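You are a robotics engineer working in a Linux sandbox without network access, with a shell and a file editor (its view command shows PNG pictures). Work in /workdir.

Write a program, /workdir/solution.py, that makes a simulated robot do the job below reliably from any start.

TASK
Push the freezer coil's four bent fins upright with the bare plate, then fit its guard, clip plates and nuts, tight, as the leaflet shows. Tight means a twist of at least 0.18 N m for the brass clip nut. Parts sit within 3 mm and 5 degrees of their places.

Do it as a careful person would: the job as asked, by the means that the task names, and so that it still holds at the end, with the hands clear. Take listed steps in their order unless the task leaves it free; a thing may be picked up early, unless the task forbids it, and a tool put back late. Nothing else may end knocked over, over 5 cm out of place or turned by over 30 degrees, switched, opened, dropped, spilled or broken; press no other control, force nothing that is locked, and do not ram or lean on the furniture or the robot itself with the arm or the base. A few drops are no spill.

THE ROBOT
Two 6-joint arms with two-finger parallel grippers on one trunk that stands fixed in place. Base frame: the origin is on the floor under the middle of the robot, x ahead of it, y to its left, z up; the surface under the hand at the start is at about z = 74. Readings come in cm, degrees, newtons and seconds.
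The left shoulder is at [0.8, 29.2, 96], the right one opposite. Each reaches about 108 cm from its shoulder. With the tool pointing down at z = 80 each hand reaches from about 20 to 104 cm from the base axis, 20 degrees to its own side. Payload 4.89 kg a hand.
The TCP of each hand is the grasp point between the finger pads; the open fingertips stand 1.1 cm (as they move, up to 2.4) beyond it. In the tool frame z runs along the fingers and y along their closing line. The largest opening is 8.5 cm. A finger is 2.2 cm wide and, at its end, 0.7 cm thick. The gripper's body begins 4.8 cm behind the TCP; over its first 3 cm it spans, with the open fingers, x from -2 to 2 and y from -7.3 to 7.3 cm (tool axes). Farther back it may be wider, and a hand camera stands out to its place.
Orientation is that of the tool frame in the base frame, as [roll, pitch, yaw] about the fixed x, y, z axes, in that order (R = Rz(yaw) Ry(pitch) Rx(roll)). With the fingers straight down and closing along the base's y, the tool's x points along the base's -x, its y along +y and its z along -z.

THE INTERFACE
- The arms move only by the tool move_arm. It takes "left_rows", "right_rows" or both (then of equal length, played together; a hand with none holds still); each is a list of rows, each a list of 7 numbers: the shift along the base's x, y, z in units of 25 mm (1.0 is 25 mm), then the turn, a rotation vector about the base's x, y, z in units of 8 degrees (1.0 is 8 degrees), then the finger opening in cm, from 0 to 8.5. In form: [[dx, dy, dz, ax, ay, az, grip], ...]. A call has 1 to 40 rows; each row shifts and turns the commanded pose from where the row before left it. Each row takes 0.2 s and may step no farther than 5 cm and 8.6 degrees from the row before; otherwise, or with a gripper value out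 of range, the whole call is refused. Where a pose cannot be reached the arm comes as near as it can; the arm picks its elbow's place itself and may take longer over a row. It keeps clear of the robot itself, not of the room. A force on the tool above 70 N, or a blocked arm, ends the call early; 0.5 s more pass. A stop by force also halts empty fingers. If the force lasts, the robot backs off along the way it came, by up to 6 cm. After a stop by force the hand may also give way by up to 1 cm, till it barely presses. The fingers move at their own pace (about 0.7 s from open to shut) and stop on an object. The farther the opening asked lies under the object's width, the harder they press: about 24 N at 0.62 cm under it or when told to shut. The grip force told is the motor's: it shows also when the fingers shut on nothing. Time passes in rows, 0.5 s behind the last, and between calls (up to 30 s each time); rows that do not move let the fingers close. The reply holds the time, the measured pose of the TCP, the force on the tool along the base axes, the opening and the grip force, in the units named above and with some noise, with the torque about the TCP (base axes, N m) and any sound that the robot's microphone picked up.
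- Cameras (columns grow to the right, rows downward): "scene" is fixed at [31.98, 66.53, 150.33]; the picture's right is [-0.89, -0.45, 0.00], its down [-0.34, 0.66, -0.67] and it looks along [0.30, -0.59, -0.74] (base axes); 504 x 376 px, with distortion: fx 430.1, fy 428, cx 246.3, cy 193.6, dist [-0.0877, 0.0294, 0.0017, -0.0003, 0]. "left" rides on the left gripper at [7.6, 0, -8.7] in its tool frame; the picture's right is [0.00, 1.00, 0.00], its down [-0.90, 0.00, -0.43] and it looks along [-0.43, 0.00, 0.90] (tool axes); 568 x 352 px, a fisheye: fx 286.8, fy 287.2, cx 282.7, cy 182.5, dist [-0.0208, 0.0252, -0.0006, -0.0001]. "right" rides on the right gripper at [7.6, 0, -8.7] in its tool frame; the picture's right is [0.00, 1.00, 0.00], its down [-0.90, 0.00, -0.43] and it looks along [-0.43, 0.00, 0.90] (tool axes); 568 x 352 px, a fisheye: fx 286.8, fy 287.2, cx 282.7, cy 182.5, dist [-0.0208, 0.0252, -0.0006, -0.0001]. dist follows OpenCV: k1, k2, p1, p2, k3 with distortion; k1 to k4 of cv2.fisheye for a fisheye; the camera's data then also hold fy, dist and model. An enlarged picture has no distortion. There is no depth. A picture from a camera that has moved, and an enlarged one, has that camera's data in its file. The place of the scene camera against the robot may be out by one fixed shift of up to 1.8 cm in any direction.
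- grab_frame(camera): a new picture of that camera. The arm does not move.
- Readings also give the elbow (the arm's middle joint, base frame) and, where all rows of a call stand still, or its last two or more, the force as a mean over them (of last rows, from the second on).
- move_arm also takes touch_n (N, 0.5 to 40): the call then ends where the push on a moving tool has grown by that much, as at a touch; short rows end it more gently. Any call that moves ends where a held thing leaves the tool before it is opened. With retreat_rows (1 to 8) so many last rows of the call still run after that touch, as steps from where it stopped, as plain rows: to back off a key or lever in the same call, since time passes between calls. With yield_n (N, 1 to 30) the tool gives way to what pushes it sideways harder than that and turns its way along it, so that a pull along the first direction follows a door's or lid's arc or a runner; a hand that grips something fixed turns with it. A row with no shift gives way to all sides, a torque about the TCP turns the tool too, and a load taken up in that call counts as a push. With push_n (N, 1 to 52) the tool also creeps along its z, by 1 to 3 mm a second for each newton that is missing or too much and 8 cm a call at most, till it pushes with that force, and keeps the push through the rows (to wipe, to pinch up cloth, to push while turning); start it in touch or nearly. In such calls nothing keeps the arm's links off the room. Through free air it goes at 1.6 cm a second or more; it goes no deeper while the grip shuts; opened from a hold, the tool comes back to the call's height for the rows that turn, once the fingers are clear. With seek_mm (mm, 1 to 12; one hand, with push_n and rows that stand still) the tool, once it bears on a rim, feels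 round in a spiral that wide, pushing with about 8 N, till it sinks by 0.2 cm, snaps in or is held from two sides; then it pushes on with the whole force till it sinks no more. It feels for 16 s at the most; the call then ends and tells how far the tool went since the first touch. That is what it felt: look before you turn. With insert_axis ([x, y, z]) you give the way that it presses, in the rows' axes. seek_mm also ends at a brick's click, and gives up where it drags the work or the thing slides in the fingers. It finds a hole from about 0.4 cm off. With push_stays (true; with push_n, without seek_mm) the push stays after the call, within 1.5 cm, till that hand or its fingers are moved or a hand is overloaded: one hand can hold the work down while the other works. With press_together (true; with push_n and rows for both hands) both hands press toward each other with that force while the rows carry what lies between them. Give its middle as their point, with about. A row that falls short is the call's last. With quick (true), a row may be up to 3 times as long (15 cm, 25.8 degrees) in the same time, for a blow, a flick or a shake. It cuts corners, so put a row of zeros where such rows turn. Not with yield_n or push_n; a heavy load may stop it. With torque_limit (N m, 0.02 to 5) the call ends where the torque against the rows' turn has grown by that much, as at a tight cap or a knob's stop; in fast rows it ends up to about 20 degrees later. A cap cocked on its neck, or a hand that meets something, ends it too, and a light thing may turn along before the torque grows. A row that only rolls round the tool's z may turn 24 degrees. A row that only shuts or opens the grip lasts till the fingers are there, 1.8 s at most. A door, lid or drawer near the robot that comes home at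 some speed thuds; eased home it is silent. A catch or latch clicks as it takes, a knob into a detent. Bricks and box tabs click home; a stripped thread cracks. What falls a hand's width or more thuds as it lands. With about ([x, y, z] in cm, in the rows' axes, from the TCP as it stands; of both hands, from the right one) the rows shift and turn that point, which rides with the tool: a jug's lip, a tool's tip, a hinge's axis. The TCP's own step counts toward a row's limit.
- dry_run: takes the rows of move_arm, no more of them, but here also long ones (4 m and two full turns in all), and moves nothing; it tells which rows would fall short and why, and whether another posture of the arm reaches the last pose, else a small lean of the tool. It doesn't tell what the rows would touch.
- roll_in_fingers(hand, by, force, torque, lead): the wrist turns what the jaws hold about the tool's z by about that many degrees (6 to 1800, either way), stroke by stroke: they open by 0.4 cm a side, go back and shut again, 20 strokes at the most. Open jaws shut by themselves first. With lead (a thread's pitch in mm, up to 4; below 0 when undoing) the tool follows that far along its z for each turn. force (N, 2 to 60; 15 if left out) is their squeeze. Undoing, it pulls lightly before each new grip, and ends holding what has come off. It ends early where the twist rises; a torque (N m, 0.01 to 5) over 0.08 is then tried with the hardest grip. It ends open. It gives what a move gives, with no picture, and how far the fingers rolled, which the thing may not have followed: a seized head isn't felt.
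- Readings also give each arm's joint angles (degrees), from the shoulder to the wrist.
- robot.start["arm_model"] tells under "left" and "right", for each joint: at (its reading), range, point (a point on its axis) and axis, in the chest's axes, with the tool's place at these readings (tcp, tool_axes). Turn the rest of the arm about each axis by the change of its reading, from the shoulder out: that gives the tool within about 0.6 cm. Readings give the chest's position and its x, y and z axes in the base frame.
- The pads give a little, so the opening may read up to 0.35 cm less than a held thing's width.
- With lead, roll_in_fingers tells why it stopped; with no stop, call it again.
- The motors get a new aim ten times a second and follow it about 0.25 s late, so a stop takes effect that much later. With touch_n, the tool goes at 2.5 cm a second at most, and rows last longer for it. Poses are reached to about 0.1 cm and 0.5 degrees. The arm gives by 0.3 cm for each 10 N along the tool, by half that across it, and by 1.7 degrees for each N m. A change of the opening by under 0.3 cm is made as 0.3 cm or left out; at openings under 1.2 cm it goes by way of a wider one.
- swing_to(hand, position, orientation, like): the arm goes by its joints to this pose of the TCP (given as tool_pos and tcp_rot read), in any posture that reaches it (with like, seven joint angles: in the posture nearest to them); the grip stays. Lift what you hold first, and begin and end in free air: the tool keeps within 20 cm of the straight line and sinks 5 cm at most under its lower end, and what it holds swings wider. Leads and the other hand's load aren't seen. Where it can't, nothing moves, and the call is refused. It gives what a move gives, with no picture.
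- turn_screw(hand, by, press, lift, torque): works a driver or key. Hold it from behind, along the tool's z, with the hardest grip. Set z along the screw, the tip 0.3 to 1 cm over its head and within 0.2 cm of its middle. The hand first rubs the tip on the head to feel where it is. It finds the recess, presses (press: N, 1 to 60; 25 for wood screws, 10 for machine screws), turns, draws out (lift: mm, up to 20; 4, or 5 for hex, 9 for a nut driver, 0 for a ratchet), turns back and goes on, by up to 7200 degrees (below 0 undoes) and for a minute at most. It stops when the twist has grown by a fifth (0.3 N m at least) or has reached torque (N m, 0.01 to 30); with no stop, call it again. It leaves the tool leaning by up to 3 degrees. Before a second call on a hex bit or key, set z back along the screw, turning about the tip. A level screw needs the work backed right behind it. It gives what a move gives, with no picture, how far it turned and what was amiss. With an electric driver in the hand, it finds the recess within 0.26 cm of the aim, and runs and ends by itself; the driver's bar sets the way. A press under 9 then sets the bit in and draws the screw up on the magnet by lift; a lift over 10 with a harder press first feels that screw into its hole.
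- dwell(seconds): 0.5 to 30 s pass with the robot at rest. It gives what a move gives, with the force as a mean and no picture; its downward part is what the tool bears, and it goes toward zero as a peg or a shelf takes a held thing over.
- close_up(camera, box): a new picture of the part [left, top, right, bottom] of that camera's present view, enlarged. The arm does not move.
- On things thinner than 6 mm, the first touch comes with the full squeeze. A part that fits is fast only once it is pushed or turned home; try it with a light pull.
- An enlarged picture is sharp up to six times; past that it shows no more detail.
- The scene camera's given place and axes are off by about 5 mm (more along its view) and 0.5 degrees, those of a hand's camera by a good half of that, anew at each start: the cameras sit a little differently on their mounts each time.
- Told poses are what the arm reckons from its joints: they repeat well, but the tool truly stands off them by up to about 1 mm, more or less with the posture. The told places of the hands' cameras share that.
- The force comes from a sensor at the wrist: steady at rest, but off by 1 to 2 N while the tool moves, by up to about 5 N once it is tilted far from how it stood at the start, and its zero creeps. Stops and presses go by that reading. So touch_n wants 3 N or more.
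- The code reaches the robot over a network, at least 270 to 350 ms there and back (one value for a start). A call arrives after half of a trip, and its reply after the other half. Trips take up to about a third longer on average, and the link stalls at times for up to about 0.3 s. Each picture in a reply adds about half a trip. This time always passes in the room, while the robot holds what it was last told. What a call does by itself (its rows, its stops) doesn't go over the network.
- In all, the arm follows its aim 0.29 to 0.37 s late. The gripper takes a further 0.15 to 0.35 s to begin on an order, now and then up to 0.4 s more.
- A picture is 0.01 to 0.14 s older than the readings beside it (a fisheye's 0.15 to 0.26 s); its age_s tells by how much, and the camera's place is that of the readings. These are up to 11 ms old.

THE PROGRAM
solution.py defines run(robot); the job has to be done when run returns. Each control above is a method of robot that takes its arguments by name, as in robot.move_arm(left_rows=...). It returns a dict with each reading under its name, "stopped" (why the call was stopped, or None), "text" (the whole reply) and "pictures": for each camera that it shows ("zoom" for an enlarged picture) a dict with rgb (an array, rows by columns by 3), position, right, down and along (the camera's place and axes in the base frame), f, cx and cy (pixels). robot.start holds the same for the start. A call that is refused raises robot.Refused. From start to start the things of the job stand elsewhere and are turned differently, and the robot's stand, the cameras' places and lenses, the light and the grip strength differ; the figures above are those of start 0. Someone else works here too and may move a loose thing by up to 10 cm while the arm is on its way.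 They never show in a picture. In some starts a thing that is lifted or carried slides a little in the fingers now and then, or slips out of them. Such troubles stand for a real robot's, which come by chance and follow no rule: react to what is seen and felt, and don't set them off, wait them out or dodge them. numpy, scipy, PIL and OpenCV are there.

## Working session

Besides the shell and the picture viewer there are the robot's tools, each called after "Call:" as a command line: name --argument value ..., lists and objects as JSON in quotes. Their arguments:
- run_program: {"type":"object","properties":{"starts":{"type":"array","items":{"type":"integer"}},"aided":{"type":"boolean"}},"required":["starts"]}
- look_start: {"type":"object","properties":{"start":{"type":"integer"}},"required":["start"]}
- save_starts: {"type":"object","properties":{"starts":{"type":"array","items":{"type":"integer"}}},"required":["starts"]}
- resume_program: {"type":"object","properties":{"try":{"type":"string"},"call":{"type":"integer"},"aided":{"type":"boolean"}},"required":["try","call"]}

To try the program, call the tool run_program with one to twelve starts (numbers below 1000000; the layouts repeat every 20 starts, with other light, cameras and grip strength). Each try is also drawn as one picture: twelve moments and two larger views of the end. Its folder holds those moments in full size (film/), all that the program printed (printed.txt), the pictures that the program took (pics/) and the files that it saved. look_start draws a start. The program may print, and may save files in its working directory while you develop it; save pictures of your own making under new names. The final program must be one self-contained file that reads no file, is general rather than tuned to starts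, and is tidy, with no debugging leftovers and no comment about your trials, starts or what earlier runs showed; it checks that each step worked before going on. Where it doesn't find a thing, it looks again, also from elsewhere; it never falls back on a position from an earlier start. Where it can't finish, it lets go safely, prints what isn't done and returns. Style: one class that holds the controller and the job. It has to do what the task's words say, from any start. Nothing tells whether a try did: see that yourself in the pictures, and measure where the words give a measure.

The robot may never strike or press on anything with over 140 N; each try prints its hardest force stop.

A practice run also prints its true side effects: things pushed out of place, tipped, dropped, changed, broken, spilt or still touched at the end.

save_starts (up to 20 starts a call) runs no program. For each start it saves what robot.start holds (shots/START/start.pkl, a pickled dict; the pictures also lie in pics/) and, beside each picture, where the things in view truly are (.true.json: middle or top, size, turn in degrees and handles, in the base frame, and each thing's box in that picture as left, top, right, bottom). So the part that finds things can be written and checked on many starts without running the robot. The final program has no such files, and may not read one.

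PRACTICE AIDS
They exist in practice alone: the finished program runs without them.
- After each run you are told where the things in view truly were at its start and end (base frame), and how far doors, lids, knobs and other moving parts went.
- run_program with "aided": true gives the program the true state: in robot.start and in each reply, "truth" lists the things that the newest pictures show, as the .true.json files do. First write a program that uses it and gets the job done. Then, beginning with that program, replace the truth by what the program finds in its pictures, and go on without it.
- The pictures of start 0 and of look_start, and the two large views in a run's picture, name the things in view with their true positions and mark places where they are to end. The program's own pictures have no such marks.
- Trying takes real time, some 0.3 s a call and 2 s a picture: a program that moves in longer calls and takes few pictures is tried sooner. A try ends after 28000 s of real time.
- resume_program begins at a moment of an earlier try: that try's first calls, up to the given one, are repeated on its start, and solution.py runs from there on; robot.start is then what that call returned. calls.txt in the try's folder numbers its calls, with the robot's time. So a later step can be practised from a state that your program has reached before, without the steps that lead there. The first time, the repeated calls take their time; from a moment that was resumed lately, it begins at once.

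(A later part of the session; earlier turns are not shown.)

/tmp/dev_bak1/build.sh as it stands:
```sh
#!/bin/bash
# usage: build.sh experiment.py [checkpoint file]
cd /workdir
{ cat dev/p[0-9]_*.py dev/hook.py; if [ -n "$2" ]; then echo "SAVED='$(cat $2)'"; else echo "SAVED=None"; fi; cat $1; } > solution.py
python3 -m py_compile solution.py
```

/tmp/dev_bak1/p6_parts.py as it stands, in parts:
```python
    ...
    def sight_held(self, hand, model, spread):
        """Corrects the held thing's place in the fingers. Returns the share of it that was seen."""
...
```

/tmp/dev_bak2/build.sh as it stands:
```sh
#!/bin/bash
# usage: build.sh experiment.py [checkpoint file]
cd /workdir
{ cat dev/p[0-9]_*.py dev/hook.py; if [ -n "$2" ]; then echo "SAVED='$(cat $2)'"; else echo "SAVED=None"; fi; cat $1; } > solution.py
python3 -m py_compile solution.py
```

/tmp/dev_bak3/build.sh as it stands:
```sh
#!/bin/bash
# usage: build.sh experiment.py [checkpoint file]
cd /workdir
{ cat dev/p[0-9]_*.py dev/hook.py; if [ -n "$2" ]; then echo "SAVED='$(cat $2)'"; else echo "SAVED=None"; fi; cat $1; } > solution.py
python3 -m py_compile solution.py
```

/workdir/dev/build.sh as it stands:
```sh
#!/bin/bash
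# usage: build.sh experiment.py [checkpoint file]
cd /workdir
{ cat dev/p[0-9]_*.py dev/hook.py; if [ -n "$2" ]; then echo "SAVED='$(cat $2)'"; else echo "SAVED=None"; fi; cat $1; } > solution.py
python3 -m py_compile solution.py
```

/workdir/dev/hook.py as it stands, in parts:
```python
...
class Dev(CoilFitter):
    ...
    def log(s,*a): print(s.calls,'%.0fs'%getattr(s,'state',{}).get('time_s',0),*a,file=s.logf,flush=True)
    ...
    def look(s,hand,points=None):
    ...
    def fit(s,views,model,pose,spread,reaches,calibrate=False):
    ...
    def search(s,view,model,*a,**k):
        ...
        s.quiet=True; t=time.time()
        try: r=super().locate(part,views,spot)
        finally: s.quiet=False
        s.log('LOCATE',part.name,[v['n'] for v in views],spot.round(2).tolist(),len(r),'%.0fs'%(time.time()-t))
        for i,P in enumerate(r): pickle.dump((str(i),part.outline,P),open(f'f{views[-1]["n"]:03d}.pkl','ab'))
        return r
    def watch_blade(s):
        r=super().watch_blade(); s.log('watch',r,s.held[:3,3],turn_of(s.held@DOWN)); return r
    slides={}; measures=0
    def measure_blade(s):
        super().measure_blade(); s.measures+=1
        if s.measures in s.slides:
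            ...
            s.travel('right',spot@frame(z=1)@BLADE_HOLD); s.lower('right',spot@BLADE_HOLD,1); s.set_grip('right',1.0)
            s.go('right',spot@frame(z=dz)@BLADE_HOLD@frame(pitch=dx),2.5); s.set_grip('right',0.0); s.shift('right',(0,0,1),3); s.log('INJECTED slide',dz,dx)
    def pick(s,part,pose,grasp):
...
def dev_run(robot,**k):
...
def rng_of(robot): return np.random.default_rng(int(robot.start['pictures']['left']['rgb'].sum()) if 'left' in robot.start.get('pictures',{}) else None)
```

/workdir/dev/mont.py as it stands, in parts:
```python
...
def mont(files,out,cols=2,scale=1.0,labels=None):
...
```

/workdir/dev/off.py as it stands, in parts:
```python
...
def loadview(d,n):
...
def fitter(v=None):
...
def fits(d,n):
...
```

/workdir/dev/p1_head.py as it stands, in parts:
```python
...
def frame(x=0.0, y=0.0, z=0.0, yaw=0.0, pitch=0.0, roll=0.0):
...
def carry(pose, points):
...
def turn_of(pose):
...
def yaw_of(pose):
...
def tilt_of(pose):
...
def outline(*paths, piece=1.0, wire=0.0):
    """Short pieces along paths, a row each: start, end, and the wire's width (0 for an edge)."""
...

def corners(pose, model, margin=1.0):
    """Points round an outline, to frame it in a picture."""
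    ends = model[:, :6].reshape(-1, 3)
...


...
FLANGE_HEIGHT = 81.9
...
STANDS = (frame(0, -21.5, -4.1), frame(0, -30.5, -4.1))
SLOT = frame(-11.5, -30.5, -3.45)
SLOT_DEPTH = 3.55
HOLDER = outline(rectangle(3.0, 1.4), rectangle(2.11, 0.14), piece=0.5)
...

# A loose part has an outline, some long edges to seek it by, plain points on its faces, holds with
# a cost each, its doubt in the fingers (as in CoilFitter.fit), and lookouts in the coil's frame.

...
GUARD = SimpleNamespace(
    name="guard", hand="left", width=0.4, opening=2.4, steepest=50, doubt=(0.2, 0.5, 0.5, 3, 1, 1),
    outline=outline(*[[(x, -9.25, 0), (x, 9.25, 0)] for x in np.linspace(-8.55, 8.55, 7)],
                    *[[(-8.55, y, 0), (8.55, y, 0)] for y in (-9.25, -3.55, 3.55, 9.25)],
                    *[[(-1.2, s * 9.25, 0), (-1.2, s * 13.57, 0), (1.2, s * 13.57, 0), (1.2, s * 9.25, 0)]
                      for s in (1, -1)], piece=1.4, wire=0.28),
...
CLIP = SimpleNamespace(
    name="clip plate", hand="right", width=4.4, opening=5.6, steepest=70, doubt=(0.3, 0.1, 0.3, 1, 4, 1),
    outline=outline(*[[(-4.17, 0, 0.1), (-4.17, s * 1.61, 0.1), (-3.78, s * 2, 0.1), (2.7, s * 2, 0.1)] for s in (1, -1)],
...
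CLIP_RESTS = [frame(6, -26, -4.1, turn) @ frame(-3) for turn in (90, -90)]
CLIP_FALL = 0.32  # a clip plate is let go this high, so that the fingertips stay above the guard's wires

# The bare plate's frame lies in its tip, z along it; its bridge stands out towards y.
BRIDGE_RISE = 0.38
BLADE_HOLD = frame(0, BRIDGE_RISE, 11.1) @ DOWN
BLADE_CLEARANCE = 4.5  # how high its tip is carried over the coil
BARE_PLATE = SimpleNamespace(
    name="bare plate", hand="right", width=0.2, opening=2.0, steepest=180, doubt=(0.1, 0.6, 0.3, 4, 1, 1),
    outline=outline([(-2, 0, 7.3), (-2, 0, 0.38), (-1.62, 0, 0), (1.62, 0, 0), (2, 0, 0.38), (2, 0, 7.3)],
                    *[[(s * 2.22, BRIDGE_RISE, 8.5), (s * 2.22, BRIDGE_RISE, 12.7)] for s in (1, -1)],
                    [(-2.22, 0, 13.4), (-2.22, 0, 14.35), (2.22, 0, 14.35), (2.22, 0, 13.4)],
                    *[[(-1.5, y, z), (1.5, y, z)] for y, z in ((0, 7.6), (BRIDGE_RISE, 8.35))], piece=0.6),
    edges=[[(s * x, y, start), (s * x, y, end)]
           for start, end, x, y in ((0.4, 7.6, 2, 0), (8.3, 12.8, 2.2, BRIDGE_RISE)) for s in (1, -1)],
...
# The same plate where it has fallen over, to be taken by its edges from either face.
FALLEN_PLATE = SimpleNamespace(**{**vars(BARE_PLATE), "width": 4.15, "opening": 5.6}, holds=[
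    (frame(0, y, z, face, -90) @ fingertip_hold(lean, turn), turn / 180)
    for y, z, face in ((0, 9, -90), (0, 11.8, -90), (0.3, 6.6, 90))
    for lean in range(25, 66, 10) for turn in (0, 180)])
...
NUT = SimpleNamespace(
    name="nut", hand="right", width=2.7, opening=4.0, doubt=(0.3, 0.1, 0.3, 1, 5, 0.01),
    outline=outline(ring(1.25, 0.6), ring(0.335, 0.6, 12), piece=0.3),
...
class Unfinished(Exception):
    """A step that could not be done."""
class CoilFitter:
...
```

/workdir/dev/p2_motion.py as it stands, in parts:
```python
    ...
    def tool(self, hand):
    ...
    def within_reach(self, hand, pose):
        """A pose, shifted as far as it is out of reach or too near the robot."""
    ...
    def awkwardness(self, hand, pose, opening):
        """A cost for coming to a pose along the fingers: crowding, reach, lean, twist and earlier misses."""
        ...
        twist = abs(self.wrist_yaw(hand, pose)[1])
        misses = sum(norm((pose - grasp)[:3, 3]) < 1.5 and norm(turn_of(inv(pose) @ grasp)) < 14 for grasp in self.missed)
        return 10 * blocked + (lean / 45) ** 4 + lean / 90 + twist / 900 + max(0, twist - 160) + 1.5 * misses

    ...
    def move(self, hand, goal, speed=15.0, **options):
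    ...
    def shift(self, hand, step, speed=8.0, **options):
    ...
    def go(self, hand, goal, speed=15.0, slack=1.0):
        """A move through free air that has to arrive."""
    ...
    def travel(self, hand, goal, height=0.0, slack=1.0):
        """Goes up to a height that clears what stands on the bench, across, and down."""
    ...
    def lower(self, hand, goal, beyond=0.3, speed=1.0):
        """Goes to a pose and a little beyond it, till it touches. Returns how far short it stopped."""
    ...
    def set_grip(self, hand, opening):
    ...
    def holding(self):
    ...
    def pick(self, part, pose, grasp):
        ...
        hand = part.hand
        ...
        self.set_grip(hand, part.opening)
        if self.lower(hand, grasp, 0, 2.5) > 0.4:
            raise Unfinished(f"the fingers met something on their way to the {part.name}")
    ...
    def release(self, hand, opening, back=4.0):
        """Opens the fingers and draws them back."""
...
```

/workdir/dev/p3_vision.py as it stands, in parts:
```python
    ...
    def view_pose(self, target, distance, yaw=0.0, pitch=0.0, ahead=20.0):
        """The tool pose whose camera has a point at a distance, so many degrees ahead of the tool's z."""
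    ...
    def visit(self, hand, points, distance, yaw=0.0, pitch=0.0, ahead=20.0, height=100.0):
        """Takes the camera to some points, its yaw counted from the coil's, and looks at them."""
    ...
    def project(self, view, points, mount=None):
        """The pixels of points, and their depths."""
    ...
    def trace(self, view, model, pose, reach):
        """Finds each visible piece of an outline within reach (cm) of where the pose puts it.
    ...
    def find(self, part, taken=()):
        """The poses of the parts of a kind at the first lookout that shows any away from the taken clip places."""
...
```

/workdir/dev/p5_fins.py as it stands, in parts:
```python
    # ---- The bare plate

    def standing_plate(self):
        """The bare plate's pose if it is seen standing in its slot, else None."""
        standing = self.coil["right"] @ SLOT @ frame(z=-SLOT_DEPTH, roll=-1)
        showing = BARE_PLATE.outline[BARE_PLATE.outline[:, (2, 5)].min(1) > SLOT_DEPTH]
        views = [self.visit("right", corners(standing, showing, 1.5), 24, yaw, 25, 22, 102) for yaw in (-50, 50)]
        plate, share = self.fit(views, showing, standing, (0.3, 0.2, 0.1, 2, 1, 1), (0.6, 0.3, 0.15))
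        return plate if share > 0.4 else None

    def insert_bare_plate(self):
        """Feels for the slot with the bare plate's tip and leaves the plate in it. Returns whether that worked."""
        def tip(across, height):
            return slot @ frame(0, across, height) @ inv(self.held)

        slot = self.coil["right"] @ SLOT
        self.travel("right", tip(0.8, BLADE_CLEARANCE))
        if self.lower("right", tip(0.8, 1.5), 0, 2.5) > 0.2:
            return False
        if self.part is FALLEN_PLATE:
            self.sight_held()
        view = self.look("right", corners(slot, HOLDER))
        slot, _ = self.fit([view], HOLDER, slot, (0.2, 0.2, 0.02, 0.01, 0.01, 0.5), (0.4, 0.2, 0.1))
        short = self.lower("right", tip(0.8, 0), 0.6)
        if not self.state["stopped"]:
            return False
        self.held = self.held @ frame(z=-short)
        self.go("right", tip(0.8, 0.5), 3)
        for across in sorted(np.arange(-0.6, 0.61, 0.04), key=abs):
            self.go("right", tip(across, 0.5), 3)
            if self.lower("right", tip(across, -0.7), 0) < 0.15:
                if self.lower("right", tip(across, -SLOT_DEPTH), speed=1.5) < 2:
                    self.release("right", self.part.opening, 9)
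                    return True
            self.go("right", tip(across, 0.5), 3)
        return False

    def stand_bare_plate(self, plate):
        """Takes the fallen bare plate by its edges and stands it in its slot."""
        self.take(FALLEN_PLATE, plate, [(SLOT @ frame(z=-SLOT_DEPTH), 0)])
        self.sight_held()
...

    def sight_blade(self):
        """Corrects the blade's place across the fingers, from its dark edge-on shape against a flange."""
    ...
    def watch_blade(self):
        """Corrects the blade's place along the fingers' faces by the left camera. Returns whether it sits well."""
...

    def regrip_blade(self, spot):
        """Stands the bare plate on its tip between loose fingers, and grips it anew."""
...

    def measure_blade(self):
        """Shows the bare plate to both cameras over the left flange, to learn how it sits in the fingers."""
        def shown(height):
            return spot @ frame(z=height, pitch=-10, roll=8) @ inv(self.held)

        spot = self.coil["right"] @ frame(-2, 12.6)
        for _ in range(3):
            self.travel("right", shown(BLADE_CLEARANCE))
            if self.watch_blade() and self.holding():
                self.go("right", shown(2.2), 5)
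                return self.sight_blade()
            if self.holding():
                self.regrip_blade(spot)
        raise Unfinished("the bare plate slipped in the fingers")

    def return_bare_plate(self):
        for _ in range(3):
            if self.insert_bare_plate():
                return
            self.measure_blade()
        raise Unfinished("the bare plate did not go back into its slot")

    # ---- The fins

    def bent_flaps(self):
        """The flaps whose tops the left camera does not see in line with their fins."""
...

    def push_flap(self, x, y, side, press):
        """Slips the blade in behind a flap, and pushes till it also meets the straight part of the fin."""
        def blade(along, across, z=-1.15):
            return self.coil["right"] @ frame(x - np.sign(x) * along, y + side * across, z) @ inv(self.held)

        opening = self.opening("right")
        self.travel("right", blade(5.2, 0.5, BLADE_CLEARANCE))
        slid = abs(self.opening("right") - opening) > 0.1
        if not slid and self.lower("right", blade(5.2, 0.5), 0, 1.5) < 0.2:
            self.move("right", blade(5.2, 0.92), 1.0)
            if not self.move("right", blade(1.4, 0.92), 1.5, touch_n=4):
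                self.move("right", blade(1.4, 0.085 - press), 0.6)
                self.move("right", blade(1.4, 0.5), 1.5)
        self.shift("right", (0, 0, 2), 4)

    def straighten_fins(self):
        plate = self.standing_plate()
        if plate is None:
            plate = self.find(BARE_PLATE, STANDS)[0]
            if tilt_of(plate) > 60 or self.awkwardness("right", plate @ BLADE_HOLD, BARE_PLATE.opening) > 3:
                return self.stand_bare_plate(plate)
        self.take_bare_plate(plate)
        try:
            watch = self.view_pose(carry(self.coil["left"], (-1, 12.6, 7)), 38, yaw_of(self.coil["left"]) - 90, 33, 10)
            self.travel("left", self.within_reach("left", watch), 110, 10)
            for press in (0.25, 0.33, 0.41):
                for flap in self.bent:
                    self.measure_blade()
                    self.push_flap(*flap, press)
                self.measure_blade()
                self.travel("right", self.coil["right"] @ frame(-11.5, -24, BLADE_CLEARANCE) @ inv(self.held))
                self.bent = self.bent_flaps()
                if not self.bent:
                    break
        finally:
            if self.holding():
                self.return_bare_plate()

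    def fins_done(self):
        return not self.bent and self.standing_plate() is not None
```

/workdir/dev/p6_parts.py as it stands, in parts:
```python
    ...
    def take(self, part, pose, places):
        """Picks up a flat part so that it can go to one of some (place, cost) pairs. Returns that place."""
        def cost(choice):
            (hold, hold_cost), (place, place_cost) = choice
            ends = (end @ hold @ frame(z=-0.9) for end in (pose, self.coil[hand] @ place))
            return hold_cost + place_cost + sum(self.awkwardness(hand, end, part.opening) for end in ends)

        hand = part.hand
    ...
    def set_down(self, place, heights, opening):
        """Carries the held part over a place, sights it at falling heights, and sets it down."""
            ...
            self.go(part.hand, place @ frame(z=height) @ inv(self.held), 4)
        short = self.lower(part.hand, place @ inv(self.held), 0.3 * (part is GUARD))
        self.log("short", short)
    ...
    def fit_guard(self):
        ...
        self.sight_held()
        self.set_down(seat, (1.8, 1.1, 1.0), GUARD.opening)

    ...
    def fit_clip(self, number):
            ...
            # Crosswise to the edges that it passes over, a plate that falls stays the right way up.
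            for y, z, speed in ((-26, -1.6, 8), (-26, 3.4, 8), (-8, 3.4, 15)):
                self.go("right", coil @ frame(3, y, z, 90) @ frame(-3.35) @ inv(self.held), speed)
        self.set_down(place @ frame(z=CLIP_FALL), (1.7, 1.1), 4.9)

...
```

```bash
cd /workdir && cat > /tmp/s.py <<'E'
exec(open('/workdir/dev/off.py').read())
ims=[]
for d,ns in (('020_start87',(17,18)),('018_start71',(32,33))):
    name,m,P=fits(d,ns[1])[-1]
    for n in ns:
        v=loadview(d,n);F=fitter(v);im=(255*(v['rgb']/255)**0.7).astype(np.uint8).copy()
        pts,px,nm,c=F.trace(v,m,P,0.15)
        miss=((F.project(v,carry(P,pts))[0]-px)*nm).sum(1)
        for p,k,e in zip(px,c,miss): cv2.circle(im,tuple(np.int32(p)),2,(255,0,0) if k<8 else (0,255,0) if abs(e)<1.2 else (255,255,0),-1)
        ims.append(im); print(norm(v['camera'][:3,3]-P[:3,3])/v['f'],(c>8).mean(),[((c>8)&(abs(miss)<t)).mean().round(2) for t in (1.2,2,3)])
mont(ims,'/tmp/a.png',2,0.9,['']*4)
E
timeout 100 python3 /tmp/s.py
```

```text
0.03557760348974329 0.851063829787234 [np.float64(0.4), np.float64(0.62), np.float64(0.66)]
0.03569980026729293 0.7872340425531915 [np.float64(0.47), np.float64(0.6), np.float64(0.79)]
0.036079373789792736 1.0 [np.float64(0.71), np.float64(0.9), np.float64(1.0)]
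0.043525823237072075 0.8936170212765957 [np.float64(0.34), np.float64(0.66), np.float64(0.74)]
```

View /tmp/a.png

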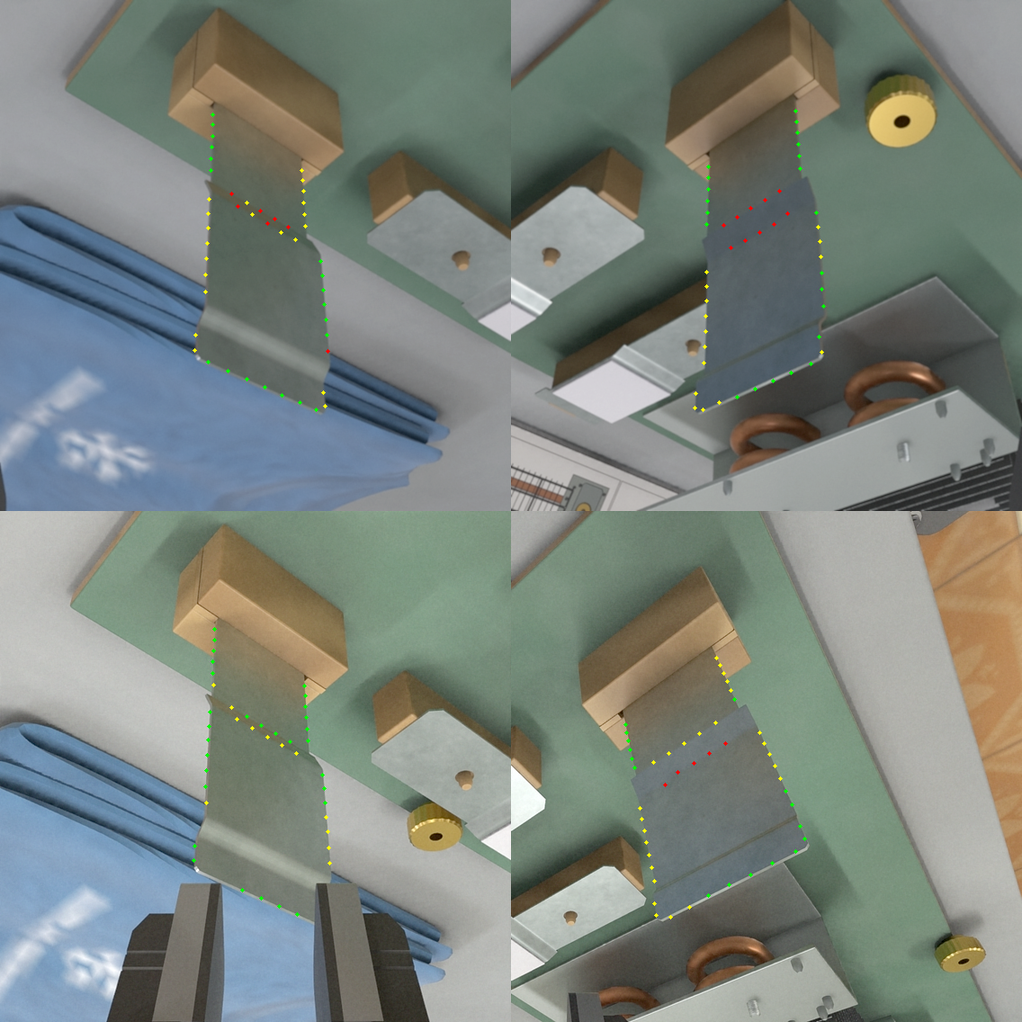

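```bash
cd /workdir && cat > /tmp/s.py <<'E'
exec(open('/workdir/dev/off.py').read())
import re
for d in ('018_start71','018_start87','019_start87','020_start87'):
  for l in open(f'runs/{d}/log.txt'):
    m=re.search(r'fit \? \[(\d+), (\d+)\] share ([\d.]+)',l)
    if not m: continue
    vs=[loadview(d,int(m.group(i))) for i in (1,2)]; F=fitter(vs[0])
    standing = vs[0]['coil'] @ SLOT @ frame(z=-SLOT_DEPTH, roll=-1)
    o=BARE_PLATE.outline[:-10]; o=o[o[:,(2,5)].min(1)>SLOT_DEPTH]
    P,sh=F.fit(vs,o,standing,(0.3, 0.2, 0.1, 2, 1, 1), (0.6, 0.3, 0.15))
    print(d,m.group(1),m.group(3),round(sh,2),[round(F.fit([v],o,P,[0.2]*6,(0.2,0.15))[1],2) for v in vs],(inv(standing)@P)[:3,3],turn_of(inv(standing)@P))
E
timeout 100 python3 /tmp/s.py
```

```text
018_start71 17 0.68 0.8 [np.float64(0.89), np.float64(0.84)] [0.04 0.04 0.01] [-0.12 -0.26  1.27]
018_start71 32 0.53 0.71 [np.float64(0.94), np.float64(0.92)] [-0.05  0.05 -0.01] [-0.22 -0.17  1.56]
018_start71 98 0.68 0.81 [np.float64(0.84), np.float64(0.81)] [-0.   -0.08  0.  ] [-1.25 -0.3   1.32]
018_start87 17 0.47 0.61 [np.float64(0.89), np.float64(0.84)] [-0.   -0.02 -0.02] [-0.37  0.32 -0.3 ]
018_start87 26 0.14 0.11 [np.float64(0.16), 0.0] [ 0.05 -0.08 -0.07] [-1.69  0.33 -0.13]
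019_start87 17 0.46 0.58 [np.float64(0.73), np.float64(0.84)] [ 0.03  0.   -0.02] [-0.28  0.28 -0.24]
019_start87 35 0.52 0.6 [np.float64(0.94), np.float64(0.73)] [ 0.01  0.05 -0.01] [ 0.3  -0.3   0.77]
019_start87 58 0.50 0.64 [np.float64(0.97), np.float64(0.91)] [ 0.05 -0.04 -0.07] [-1.04 -0.16  0.67]
020_start87 17 0.44 0.58 [np.float64(0.89), np.float64(0.84)] [ 0.02  0.   -0.02] [-0.26  0.25 -0.28]
020_start87 19 0.20 0.1 [np.float64(0.09), 0.0] [ 0.08 -0.03  0.01] [-1.25 -0.64 -0.3 ]
020_start87 44 0.16 0.18 [0.0, np.float64(0.3)] [ 0.11 -0.06 -0.28] [ 0.51  0.14 -0.53]
020_start87 51 0.18 0.16 [np.float64(0.19), 0.0] [-0.02 -0.04 -0.12] [-1.35 -0.43 -0.08]
020_start87 57 0.16 0.09 [np.float64(0.16), 0.0] [ 0.04 -0.11 -0.06] [-1.44  0.87  0.29]
020_start87 63 0.15 0.14 [np.float64(0.22), 0.0] [-0.05 -0.   -0.08] [-1.54  0.09  0.02]
020_start87 69 0.17 0.14 [np.float64(0.19), 0.0] [ 0.18 -0.15 -0.12] [-1.89 -0.17 -0.02]
020_start87 75 0.15 0.07 [np.float64(0.19), 0.0] [ 0.04 -0.11 -0.06] [-1.86  0.83  0.04]
020_start87 81 0.16 0.15 [np.float64(0.22), np.float64(0.22)] [ 0.03  0.05 -0.41] [0.64 1.17 0.32]
```

```bash
cd /workdir && python3 - <<'E'
def sub(f,a,b,n=1):
    s=open(f).read(); assert s.count(a)==n,(f,a,s.count(a)); open(f,'w').write(s.replace(a,b))
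f='dev/p5_fins.py'
s=open(f).read()
sight=s[s.index('    def sight_blade'):s.index('    def regrip_blade')]
bent=s[s.index('    # ---- The fins'):s.index('    def push_flap')]
open(f,'w').write('''    # ---- The bare plate

    def standing_plate(self):
        """The bare plate's pose if it is seen standing in its slot, else None."""
        standing = self.coil["right"] @ SLOT @ frame(z=-SLOT_DEPTH, roll=-1)
        showing = PLATE_RIM[PLATE_RIM[:, (2, 5)].min(1) > SLOT_DEPTH]
        views = [self.visit("right", corners(standing, showing, 1.5), 24, yaw, 25, 22, 102) for yaw in (-50, 50)]
        plate, share = self.fit(views, showing, standing, (0.3, 0.2, 0.1, 2, 1, 1), (0.6, 0.3, 0.15))
        return plate if share > 0.33 else None

    def glide(self, *plates, speed=2.5):
        """Takes the bare plate through some poses, stopping if it meets something or slides in the fingers."""
        opening = self.opening("right")
        for plate in plates:
            if self.move("right", plate @ inv(self.held), speed, touch_n=4) or abs(self.opening("right") - opening) > 0.11:
                raise Unfinished("the bare plate met something or slid in the fingers")

    def insert_bare_plate(self):
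        """Feels for the slot with the bare plate's tip, and leaves the plate in it."""
        def tip(across, height):
            return slot @ frame(0, across, height) @ inv(self.held)

        slot = self.coil["right"] @ SLOT
        self.travel("right", tip(0.8, 4))
        self.glide(slot @ frame(0, 0.8, 1.5))
        if self.part is FALLEN_PLATE:
            self.sight_held()
        view = self.look("right", corners(slot, HOLDER))
        slot, _ = self.fit([view], HOLDER, slot, (0.2, 0.2, 0.02, 0.01, 0.01, 0.5), (0.4, 0.2, 0.1))
        short = self.lower("right", tip(0.8, 0), 0.6)
        if self.state["stopped"]:
            self.held = self.held @ frame(z=-short)
            self.go("right", tip(0.8, 0.5), 3)
            for across in sorted(np.arange(-0.6, 0.61, 0.04), key=abs):
                self.go("right", tip(across, 0.5), 3)
                if self.lower("right", tip(across, -0.7), 0) < 0.15 and self.lower("right", tip(across, -SLOT_DEPTH)) < 2:
                    return self.release("right", self.part.opening, 9)
                self.go("right", tip(across, 0.5), 3)
        raise Unfinished("the bare plate did not go back into its slot")

    def stand_bare_plate(self, plate):
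        """Takes the fallen bare plate by its edges and stands it in its slot."""
        self.take(FALLEN_PLATE, plate, [(SLOT @ frame(z=-SLOT_DEPTH), 0)])
        self.sight_held()
        self.insert_bare_plate()

    def take_bare_plate(self, plate):
        """Takes the bare plate by its upper end and draws it up to above the coil."""
        self.travel("right", plate @ BLADE_HOLD @ frame(z=-7), 102)
        self.pick(BARE_PLATE, plate, plate @ BLADE_HOLD)
        self.shift("right", (0, 0, max(1, FLANGE_HEIGHT + BLADE_CLEARANCE - 2.5 - plate[2, 3])), 3)

'''+sight+'''    def measure_blade(self):
        """Shows the bare plate to both cameras over the left flange, to learn how it sits in the fingers."""
        coil = self.coil["right"]
        tip = inv(coil) @ self.tool("right") @ self.held
        self.glide(*[coil @ stop for stop in BLADE_ROUTE if stop[1, 3] > tip[1, 3] - 0.5],
                   coil @ BLADE_SPOT @ frame(z=2.2, pitch=-10, roll=8))
        self.sight_blade()
        if not self.watch_blade():
            raise Unfinished("the bare plate slid in the fingers")

    def regrip_blade(self):
        """Stands the bare plate on its tip between loose fingers, and grips it anew."""
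        if not self.holding():
            raise Unfinished("the bare plate slipped out of the fingers")
        spot = self.coil["right"] @ BLADE_SPOT
        self.travel("right", spot @ frame(z=5.5) @ BLADE_HOLD)
        self.watch_blade()
        self.go("right", spot @ frame(z=2.5) @ inv(self.held), 4)
        self.lower("right", spot @ inv(self.held), 3)
        self.set_grip("right", 1.4)
        self.go("right", spot @ BLADE_HOLD, 2.5)
        self.set_grip("right", 0.0)
        self.held = inv(BLADE_HOLD)

'''+bent+'''    def push_flap(self, x, y, side, press):
        """Slips the blade in behind a flap, and pushes till it also meets the straight part of the fin."""
        def blade(along, across, z=-1.15):
            return self.coil["right"] @ frame(x - np.sign(x) * along, y + side * across, z)

        self.glide(self.coil["right"] @ BLADE_ROUTE[-1], blade(5.2, 0.5, BLADE_CLEARANCE))
        self.glide(blade(5.2, 0.5), speed=1.5)
        self.move("right", blade(5.2, 0.92) @ inv(self.held), 1.0)
        self.glide(blade(1.4, 0.92), speed=1.5)
        self.move("right", blade(1.4, 0.085 - press) @ inv(self.held), 0.6)
        self.move("right", blade(1.4, 0.5) @ inv(self.held), 1.5)
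        self.glide(blade(1.4, 0.5, BLADE_CLEARANCE))

    def push_flaps(self):
        """Pushes the flaps till they are seen upright, a little farther each round."""
        for press in (0.25, 0.33, 0.41):
            for flap in self.bent:
                self.measure_blade()
                self.push_flap(*flap, press)
            self.measure_blade()
            self.glide(*[self.coil["right"] @ stop for stop in BLADE_ROUTE[::-1]])
            self.bent = self.bent_flaps()
            if not self.bent:
                break

    def straighten_fins(self):
        plate = self.standing_plate()
        if plate is None:
            plate = self.find(BARE_PLATE, STANDS)[0]
            if tilt_of(plate) > 60 or self.awkwardness("right", plate @ BLADE_HOLD, BARE_PLATE.opening) > 3:
                return self.stand_bare_plate(plate)
        self.take_bare_plate(plate)
        watch = self.view_pose(carry(self.coil["left"], (-1, 12.6, 7)), 38, yaw_of(self.coil["left"]) - 90, 33, 10)
        self.travel("left", self.within_reach("left", watch), 110, 10)
        if not self.watch_blade():
            self.regrip_blade()
        for _ in range(5):
            with suppress(Unfinished):
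                self.push_flaps()
                return self.insert_bare_plate()
            self.regrip_blade()
        self.insert_bare_plate()

    def fins_done(self):
        return not self.bent and self.standing_plate() is not None

''')
f='dev/p1_head.py'
sub(f,'''BLADE_CLEARANCE = 4.5  # how high its tip is carried over the coil
''','''# Its tip is carried so low that it cannot slide all the way out of the fingers.
BLADE_CLEARANCE = 0.9
BLADE_SPOT = frame(-2, 12.6)
BLADE_ROUTE = [frame(x, y, BLADE_CLEARANCE) for x, y in ((-11.5, -21), (-2, -15.8), (-2, 12.6))]
PLATE_RIM = outline([(-2, 0, 7.3), (-2, 0, 0.38), (-1.62, 0, 0), (1.62, 0, 0), (2, 0, 0.38), (2, 0, 7.3)],
                    *[[(s * 2.22, BRIDGE_RISE, 8.5), (s * 2.22, BRIDGE_RISE, 12.7)] for s in (1, -1)],
                    [(-2.22, 0, 13.4), (-2.22, 0, 14.35), (2.22, 0, 14.35), (2.22, 0, 13.4)], piece=0.6)
PLATE_CREASES = outline(*[[(-1.5, y, z), (1.5, y, z)] for y, z in ((0, 7.6), (BRIDGE_RISE, 8.35))], piece=0.6)
''')
s=open(f).read()
a=s.index('    outline=outline([(-2, 0, 7.3)'); b=s.index('    edges=[[(s * x, y, start)')
open(f,'w').write(s[:a]+'    outline=np.vstack([PLATE_RIM, PLATE_CREASES]),\n'+s[b:])
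sub(f,'width=0.4, opening=2.4,','width=0.4, opening=2.4, depth=0,')
sub(f,'width=4.4, opening=5.6,','width=4.4, opening=5.6, depth=0.6,')
sub(f,'width=0.2, opening=2.0,','width=0.2, opening=2.0, depth=0,')
sub(f,'"opening": 5.6}','"opening": 5.6, "depth": 1.4}')
sub(f,'width=2.7, opening=4.0,','width=2.7, opening=4.0, depth=0,')
sub(f,'(0.3, 6.6, 90))','(0.3, 6.6, 90), (0.3, 9.5, 90), (0.3, 13.4, 90))')
sub(f,"CLIP_FALL = 0.32  # a clip plate is let go this high, so that the fingertips stay above the guard's wires\n","")
sub(f,'''# A loose part has an outline, some long edges to seek it by, plain points on its faces, holds with
# a cost each, its doubt in the fingers (as in CoilFitter.fit), and lookouts in the coil's frame.''','''# A loose part has an outline, some long edges to seek it by, plain points on its faces, holds with a
# cost each, a depth by which the fingers go beyond a hold where they are free to, its doubt in the
# fingers (as in CoilFitter.fit), and lookouts in the coil's frame.''')
sub(f,'''def corners(''','''def release_pose(place, hold):
    """The tool pose for letting a part go at a place, with the fingertips above the guard's wires."""
    tips = carry(hold, [(-1.1, 0, 2.22), (1.1, 0, 2.22)])[:, 2].min()
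    return place @ frame(z=max(0, 0.35 - tips)) @ hold


def corners(''')
sub('dev/p2_motion.py','self.lower(hand, grasp, 0, 2.5) > 0.4','self.lower(hand, grasp, part.depth, 1.5) > 0.4')
sub('dev/p2_motion.py','''        misses = sum(norm((pose - grasp)[:3, 3]) < 1.5 and norm(turn_of(inv(pose) @ grasp)) < 14 for grasp in self.missed)
''','''        misses = sum(norm((pose - grasp)[:3, 3]) < 1.5 and abs(np.diag(inv(pose) @ grasp)).min() > 0.97
                     for grasp in self.missed)
''')
f='dev/p6_parts.py'
sub(f,'''            ends = (end @ hold @ frame(z=-0.9) for end in (pose, self.coil[hand] @ place))
            return hold_cost + place_cost + sum(self.awkwardness(hand, end, part.opening) for end in ends)
''','''            ends = pose @ hold, release_pose(self.coil[hand] @ place, hold)
            return hold_cost + place_cost + sum(self.awkwardness(hand, end @ frame(z=-0.9), part.opening) for end in ends)
''')
sub(f,'self.lower(part.hand, place @ inv(self.held), 0.3 * (part is GUARD))','self.lower(part.hand, release_pose(place, inv(self.held)), 0.3 * (part is GUARD))')
sub(f,'self.set_down(place @ frame(z=CLIP_FALL), (1.7, 1.1), 4.9)','self.set_down(place, (2.4, 1.7, 1.5), 4.9)')
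sub(f,'self.set_down(seat, (1.8, 1.1, 1.0), GUARD.opening)','self.set_down(seat, (2.2, 1.3, 1.1), GUARD.opening)')
sub(f,'((-26, -1.6, 8), (-26, 3.4, 8), (-8, 3.4, 15))','((-26, -1.4, 8), (-26, 3.6, 8), (-8, 3.6, 15))')
sub('dev/hook.py','''    slides={}''','''    def regrip_blade(s):
        s.log('REGRIP'); super().regrip_blade()
    slides={}''')
sub('dev/hook.py',"s.shift('right',(0,0,1),3); s.log('INJECTED slide',dz,dx)","s.log('INJECTED slide',dz,dx); s.state['right_opening']=0.2")
E
grep -h "touch_n.: 4}" runs/01[4-9]_*/log.txt | grep -c stopped;  grep -h "touch_n.: 4}" runs/01[4-9]_*/log.txt | wc -l; grep "touch_n.: 4}" runs/01[4-9]_*/log.txt | grep stopped | cut -c1-160
```

```text
0
74
```

```bash
cd /workdir && cat > /tmp/e.py <<'E'
def run(robot):
    r=rng_of(robot); dev_run(robot,last=3,drops={'bare plate':[r.uniform(8,32)]})
E
dev/build.sh /tmp/e.py
```

```text
(no output)
```

Call:
run_program --starts '[100,101,102,103,104,105]'

```text
start 100: the program ran to its end; ended at 577 s after 208 calls; force stops 0; side effects: none; picture: runs/022_start100/film.png
truly, at the start (base frame, cm): wire guard middle [72.1, 32.7, 76.2], turned -97.0 degrees; padded clip plate middle [65.1, -24.5, 78.0], turned -9.0 degrees; padded clip plate middle [63.7, -33.3, 78.0], turned -9.0 degrees; brass clip nut middle [74.4, -32.6, 74.8], turned -55.0 degrees; brass clip nut middle [49.6, -12.2, 75.7], turned -172.0 degrees; first bent freezer fin middle [61.9, 2.6, 80.7], turned to 22.0 degrees (shut 0.0, open 33.0); folded work shirt middle [56.8, -59.5, 76.9], turned -98.0 degrees; standing bare plate middle [49.4, -30.7, 82.1], turned 81.0 degrees; folded work shirt middle [58.6, -59.2, 74.9], turned -100.0 degrees; third bent freezer fin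 middle [62.1, -3.9, 80.7], turned to 22.0 degrees (shut 0.0, open 33.0); second bent freezer fin middle [70.0, -2.1, 80.7], turned to 22.0 degrees (shut 0.0, open 33.0); freezer coil middle [65.6, -2.7, 78.9], turned -99.0 degrees; fourth bent freezer fin middle [68.2, -8.6, 80.7], turned to 22.0 degrees (shut 0.0, open 33.0); green kit board middle [63.1, -2.4, 76.2], turned -99.0 degrees
truly, at the end (base frame, cm): wire guard middle [72.1, 32.7, 76.2], turned -97.0 degrees; padded clip plate middle [65.1, -24.5, 78.0], turned -9.0 degrees; padded clip plate middle [63.7, -33.3, 78.0], turned -9.0 degrees; brass clip nut middle [74.4, -32.6, 74.8], turned -55.0 degrees; brass clip nut middle [49.6, -12.2, 75.7], turned -172.0 degrees; standing bare plate middle [49.4, -30.7, 82.1], turned 81.0 degrees; folded work shirt middle [56.8, -59.5, 76.9], turned -98.0 degrees; folded work shirt middle [58.6, -59.2, 74.9], turned -100.0 degrees
truly, parts that move: first bent freezer fin turns from 0 (shut) to 33 (open) degrees: 22 at the start, 0.1 to 22 on the way, 0.1 at the end; third bent freezer fin turns from 0 (shut) to 33 (open) degrees: 22 at the start, -0.6 to 22 on the way, -0.6 at the end; second bent freezer fin turns from 0 (shut) to 33 (open) degrees: 22 at the start, 0.1 to 22 on the way, 0.1 at the end; fourth bent freezer fin turns from 0 (shut) to 33 (open) degrees: 22 at the start, 0 to 22 on the way, -0 at the end
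Mishap: the bare plate slipped out of the fingers.
STOP
208 576.7

start 101: the program ran to its end; ended at 824 s after 306 calls; force stops 0; side effects: none; picture: runs/022_start101/film.png
truly, at the start (base frame, cm): wire guard middle [65.0, 36.2, 76.2], turned -155.0 degrees; padded clip plate middle [75.4, -18.7, 78.0], turned 10.0 degrees; padded clip plate middle [76.9, -27.6, 78.0], turned 10.0 degrees; brass clip nut middle [83.4, -31.1, 75.7], turned 137.0 degrees; brass clip nut middle [57.9, -26.5, 75.7], turned 5.0 degrees; standing bare plate middle [62.6, -29.8, 82.1], turned 100.0 degrees; first bent freezer fin middle [63.5, 5.8, 80.7], turned to 22.0 degrees (shut 0.0, open 33.0); third bent freezer fin middle [65.8, -0.3, 80.7], turned to 22.0 degrees (shut 0.0, open 33.0); second bent freezer fin middle [72.7, 4.0, 80.7], turned to 22.0 degrees (shut 0.0, open 33.0); freezer coil middle [68.7, 1.9, 78.9], turned -80.0 degrees; fourth bent freezer fin middle [73.1, -2.7, 80.7], turned to 22.0 degrees (shut 0.0, open 33.0); green kit board middle [66.2, 1.5, 76.2], turned -80.0 degrees
truly, at the end (base frame, cm): wire guard middle [65.0, 36.2, 76.2], turned -155.0 degrees; padded clip plate middle [75.3, -18.7, 78.0], turned 10.0 degrees; padded clip plate middle [76.9, -27.6, 78.0], turned 10.0 degrees; brass clip nut middle [83.4, -31.1, 75.7], turned 137.0 degrees; brass clip nut middle [57.9, -26.4, 75.7], turned 5.0 degrees; standing bare plate middle [62.5, -29.7, 82.1], turned 100.0 degrees
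truly, parts that move: first bent freezer fin turns from 0 (shut) to 33 (open) degrees: 22 at the start, -0 to 22 on the way, -0 at the end; third bent freezer fin turns from 0 (shut) to 33 (open) degrees: 22 at the start, 0 to 22 on the way, -0 at the end; second bent freezer fin turns from 0 (shut) to 33 (open) degrees: 22 at the start, -0.4 to 22 on the way, -0.4 at the end; fourth bent freezer fin turns from 0 (shut) to 33 (open) degrees: 22 at the start, 1.1 to 22 on the way, 1.1 at the end
Mishap: the bare plate slipped out of the fingers.
Mishap: the fingers met something on their way to the bare plate.
Mishap: the fingers met something on their way to the bare plate.
Mishap: the fingers met something on their way to the bare plate.
STOP
306 823.6

start 102: the program ran to its end; ended at 632 s after 253 calls; force stops 0; side effects: none; picture: runs/022_start102/film.png
truly, at the start (base frame, cm): wire guard middle [68.2, 34.1, 76.2], turned -139.0 degrees; padded clip plate middle [70.1, -21.6, 78.0], turned -4.0 degrees; padded clip plate middle [69.5, -30.6, 78.0], turned -4.0 degrees; brass clip nut middle [51.2, -15.5, 75.7], turned 126.0 degrees; brass clip nut middle [59.4, -25.3, 75.7], turned 160.0 degrees; first bent freezer fin middle [64.7, 5.0, 80.7], turned to 22.0 degrees (shut 0.0, open 33.0); third bent freezer fin middle [65.4, -1.4, 80.7], turned to 22.0 degrees (shut 0.0, open 33.0); standing bare plate middle [55.0, -29.2, 82.1], turned 86.0 degrees; second bent freezer fin middle [73.1, 1.0, 80.7], turned to 22.0 degrees (shut 0.0, open 33.0); folded work shirt middle [64.8, -57.2, 76.9], turned -93.0 degrees; freezer coil middle [68.8, 0.0, 78.9], turned -94.0 degrees; fourth bent freezer fin middle [71.9, -5.5,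 80.7], turned to 22.0 degrees (shut 0.0, open 33.0); folded work shirt middle [66.5, -56.9, 74.9], turned -96.0 degrees; green kit board middle [66.3, 0.2, 76.2], turned -94.0 degrees
truly, at the end (base frame, cm): wire guard middle [68.2, 34.1, 76.2], turned -139.0 degrees; padded clip plate middle [70.1, -21.6, 78.0], turned -4.0 degrees; padded clip plate middle [69.5, -30.6, 78.0], turned -4.0 degrees; brass clip nut middle [51.4, -15.3, 75.7], turned 125.0 degrees; brass clip nut middle [59.4, -25.3, 75.7], turned 160.0 degrees; folded work shirt middle [64.8, -57.2, 76.9], turned -93.0 degrees; folded work shirt middle [66.5, -56.9, 74.9], turned -96.0 degrees
truly, parts that move: first bent freezer fin turns from 0 (shut) to 33 (open) degrees: 22 at the start, 22 to 22 on the way, 22 at the end; third bent freezer fin turns from 0 (shut) to 33 (open) degrees: 22 at the start, 22 to 22 on the way, 22 at the end; second bent freezer fin turns from 0 (shut) to 33 (open) degrees: 22 at the start, 22 to 22 on the way, 22 at the end; fourth bent freezer fin turns from 0 (shut) to 33 (open) degrees: 22 at the start, 22 to 22 on the way, 22 at the end
Mishap: the bare plate slipped out of the fingers.
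Mishap: the fingers met something on their way to the bare plate.
Mishap: the fingers met something on their way to the bare plate.
Mishap: the fingers met something on their way to the bare plate.
Mishap: the fingers met something on their way to the bare plate.
Mishap: the fingers met something on their way to the bare plate.
Mishap: the fingers met something on their way to the bare plate.
Mishap: the fingers met something on their way to the bare plate.
Mishap: the right hand did not arrive (out of reach).
Not done: straightening the fins and putting the bare plate back; fitting the guard; fitting the left clip plate; fitting the right clip plate; tightening the left nut; tightening the right nut.
253 631.5

start 103: the program ran to its end; ended at 407 s after 162 calls; force stops 0; side effects: none; picture: runs/022_start103/film.png
truly, at the start (base frame, cm): wire guard middle [70.3, 33.4, 76.2], turned 82.0 degrees; padded clip plate middle [76.3, -21.5, 78.0], turned 4.0 degrees; padded clip plate middle [76.8, -30.5, 78.0], turned 4.0 degrees; brass clip nut middle [68.4, -26.9, 75.7], turned -3.0 degrees; brass clip nut middle [61.6, -34.8, 75.7], turned 48.0 degrees; standing bare plate middle [62.3, -31.1, 82.1], turned 94.0 degrees; first bent freezer fin middle [67.2, 4.2, 80.7], turned to 22.0 degrees (shut 0.0, open 33.0); third bent freezer fin middle [68.8, -2.1, 80.7], turned to 22.0 degrees (shut 0.0, open 33.0); second bent freezer fin middle [76.1, 1.3, 80.7], turned to 22.0 degrees (shut 0.0, open 33.0); freezer coil middle [71.9, -0.2, 78.9], turned -86.0 degrees; folded work shirt middle [75.9, -57.5, 76.9], turned -85.0 degrees; fourth bent freezer fin middle [75.8, -5.3, 80.7], turned to 22.0 degrees (shut 0.0, open 33.0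); green kit board middle [69.4, -0.4, 76.2], turned -86.0 degrees; folded work shirt middle [77.6, -56.9, 74.9], turned -88.0 degrees
truly, at the end (base frame, cm): wire guard middle [70.3, 33.4, 76.2], turned 82.0 degrees; padded clip plate middle [76.3, -21.5, 78.0], turned 4.0 degrees; padded clip plate middle [76.8, -30.5, 78.0], turned 4.0 degrees; brass clip nut middle [68.4, -26.9, 75.7], turned -3.0 degrees; brass clip nut middle [61.6, -34.8, 75.7], turned 48.0 degrees; standing bare plate middle [62.3, -31.0, 82.1], turned 94.0 degrees
truly, parts that move: first bent freezer fin turns from 0 (shut) to 33 (open) degrees: 22 at the start, -0.2 to 22 on the way, -0.2 at the end; third bent freezer fin turns from 0 (shut) to 33 (open) degrees: 22 at the start, -0.4 to 22 on the way, -0.4 at the end; second bent freezer fin turns from 0 (shut) to 33 (open) degrees: 22 at the start, 0.1 to 22 on the way, 0.1 at the end; fourth bent freezer fin turns from 0 (shut) to 33 (open) degrees: 22 at the start, -0.4 to 22 on the way, -0.4 at the end
STOP
162 406.6

start 104: the program ran to its end; ended at 554 s after 230 calls; force stops 0; side effects: none; picture: runs/022_start104/film.png
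truly, at the start (base frame, cm): wire guard middle [48.1, 23.8, 76.2], turned -1.0 degrees; padded clip plate middle [53.0, -24.3, 78.0], turned -1.0 degrees; padded clip plate middle [52.9, -33.3, 78.0], turned -1.0 degrees; brass clip nut middle [58.2, -37.3, 75.7], turned -171.0 degrees; brass clip nut middle [35.2, -15.9, 75.7], turned -40.0 degrees; second bent freezer fin middle [54.5, -1.5, 80.7], turned to 22.0 degrees (shut 0.0, open 33.0); first bent freezer fin middle [45.9, 1.9, 80.7], turned to 22.0 degrees (shut 0.0, open 33.0); third bent freezer fin middle [47.0, -4.5, 80.7], turned to 22.0 degrees (shut 0.0, open 33.0); fourth bent freezer fin middle [53.8, -8.2, 80.7], turned to 22.0 degrees (shut 0.0, open 33.0); freezer coil middle [50.3, -2.8, 78.9], turned -91.0 degrees; freezer coil leaflet middle [75.8, 1.7, 87.3], turned -89.0 degrees; standing bare plate middle [38.4, -32.8, 82.1], turned 89.0 degrees; green kit board middle [47.8, -2.8, 76.2], turned -91.0 degrees; folded work shirt middle [49.9, -60.2, 76.9], turned -89.0 degrees; folded work shirt middle [51.6, -59.7, 74.9], turned -92.0 degrees
truly, at the end (base frame, cm): wire guard middle [48.1, 23.8, 76.2], turned -1.0 degrees; padded clip plate middle [53.0, -24.3, 78.0], turned -1.0 degrees; padded clip plate middle [52.9, -33.3, 78.0], turned -1.0 degrees; brass clip nut middle [58.2, -37.3, 75.7], turned -171.0 degrees; brass clip nut middle [35.2, -15.9, 75.7], turned -40.0 degrees; folded work shirt middle [49.9, -60.2, 76.9], turned -89.0 degrees; folded work shirt middle [51.6, -59.7, 74.9], turned -92.0 degrees; short return bend middle [64.0, 50.7, 76.7], turned -91.0 degrees; short return bend middle [64.1, 58.3, 76.7], turned -91.0 degrees; standing bare plate middle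 [36.8, -23.8, 75.1], turned 171.0 degrees; short return bend middle [69.5, 50.7, 76.7], turned -91.0 degrees
truly, parts that move: second bent freezer fin turns from 0 (shut) to 33 (open) degrees: 22 at the start, 22 to 22 on the way, 22 at the end; first bent freezer fin turns from 0 (shut) to 33 (open) degrees: 22 at the start, 22 to 22 on the way, 22 at the end; third bent freezer fin turns from 0 (shut) to 33 (open) degrees: 22 at the start, 22 to 22 on the way, 22 at the end; fourth bent freezer fin turns from 0 (shut) to 33 (open) degrees: 22 at the start, 22 to 22 on the way, 22 at the end
Mishap: the bare plate slipped out of the fingers.
Mishap: the right hand did not arrive (out of reach).
Mishap: the right hand did not arrive (out of reach).
Mishap: the right hand did not arrive (out of reach).
Mishap: the right hand did not arrive (out of reach).
Mishap: the right hand did not arrive (out of reach).
Mishap: the right hand did not arrive (out of reach).
Mishap: the right hand did not arrive (out of reach).
Mishap: the right hand did not arrive (out of reach).
Not done: straightening the fins and putting the bare plate back; fitting the guard; fitting the left clip plate; fitting the right clip plate; tightening the left nut; tightening the right nut.
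230 553.6

start 105: the program ran to its end; ended at 417 s after 160 calls; force stops 0; side effects: none; picture: runs/022_start105/film.png
truly, at the start (base frame, cm): wire guard middle [57.8, 27.4, 76.2], turned -7.0 degrees; padded clip plate middle [57.3, -21.0, 78.0], turned -7.0 degrees; padded clip plate middle [56.2, -29.9, 78.0], turned -7.0 degrees; brass clip nut middle [39.7, 6.0, 75.2], turned 72.0 degrees; brass clip nut middle [39.2, -22.6, 75.7], turned -117.0 degrees; first bent freezer fin middle [53.2, 5.9, 80.7], turned to 22.0 degrees (shut 0.0, open 33.0); second bent freezer fin middle [61.4, 1.5, 80.7], turned to 22.0 degrees (shut 0.0, open 33.0); third bent freezer fin middle [53.6, -0.5, 80.7], turned to 22.0 degrees (shut 0.0, open 33.0); standing bare plate middle [41.8, -27.8, 82.1], turned 83.0 degrees; freezer coil middle [57.0, 0.7, 78.9], turned -97.0 degrees; fourth bent freezer fin middle [59.8, -5.0, 80.7], turned to 22.0 degrees (shut 0.0, open 33.0); green kit board middle [54.5, 1.0, 76.2], turned -97.0 degrees; freezer coil leaflet middle [84.5, -0.2, 87.3], turned -95.0 degrees; folded work shirt middle [50.2, -56.3, 76.9], turned -96.0 degrees; folded work shirt middle [52.0, -56.0, 74.9], turned -99.0 degrees
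truly, at the end (base frame, cm): wire guard middle [57.8, 27.4, 76.2], turned -7.0 degrees; padded clip plate middle [57.3, -21.0, 78.0], turned -7.0 degrees; padded clip plate middle [56.2, -29.9, 78.0], turned -7.0 degrees; brass clip nut middle [39.6, 6.0, 75.2], turned 73.0 degrees; brass clip nut middle [39.2, -22.6, 75.7], turned -117.0 degrees; standing bare plate middle [41.7, -27.8, 82.1], turned 83.0 degrees; folded work shirt middle [50.2, -56.3, 76.9], turned -96.0 degrees; folded work shirt middle [52.0, -56.0, 74.9], turned -99.0 degrees
truly, parts that move: first bent freezer fin turns from 0 (shut) to 33 (open) degrees: 22 at the start, -0.5 to 22 on the way, -0.5 at the end; second bent freezer fin turns from 0 (shut) to 33 (open) degrees: 22 at the start, -0.5 to 22 on the way, -0.5 at the end; third bent freezer fin turns from 0 (shut) to 33 (open) degrees: 22 at the start, 0 to 22 on the way, 0 at the end; fourth bent freezer fin turns from 0 (shut) to 33 (open) degrees: 22 at the start, -0.1 to 22 on the way, -0.1 at the end
STOP
160 416.9
```

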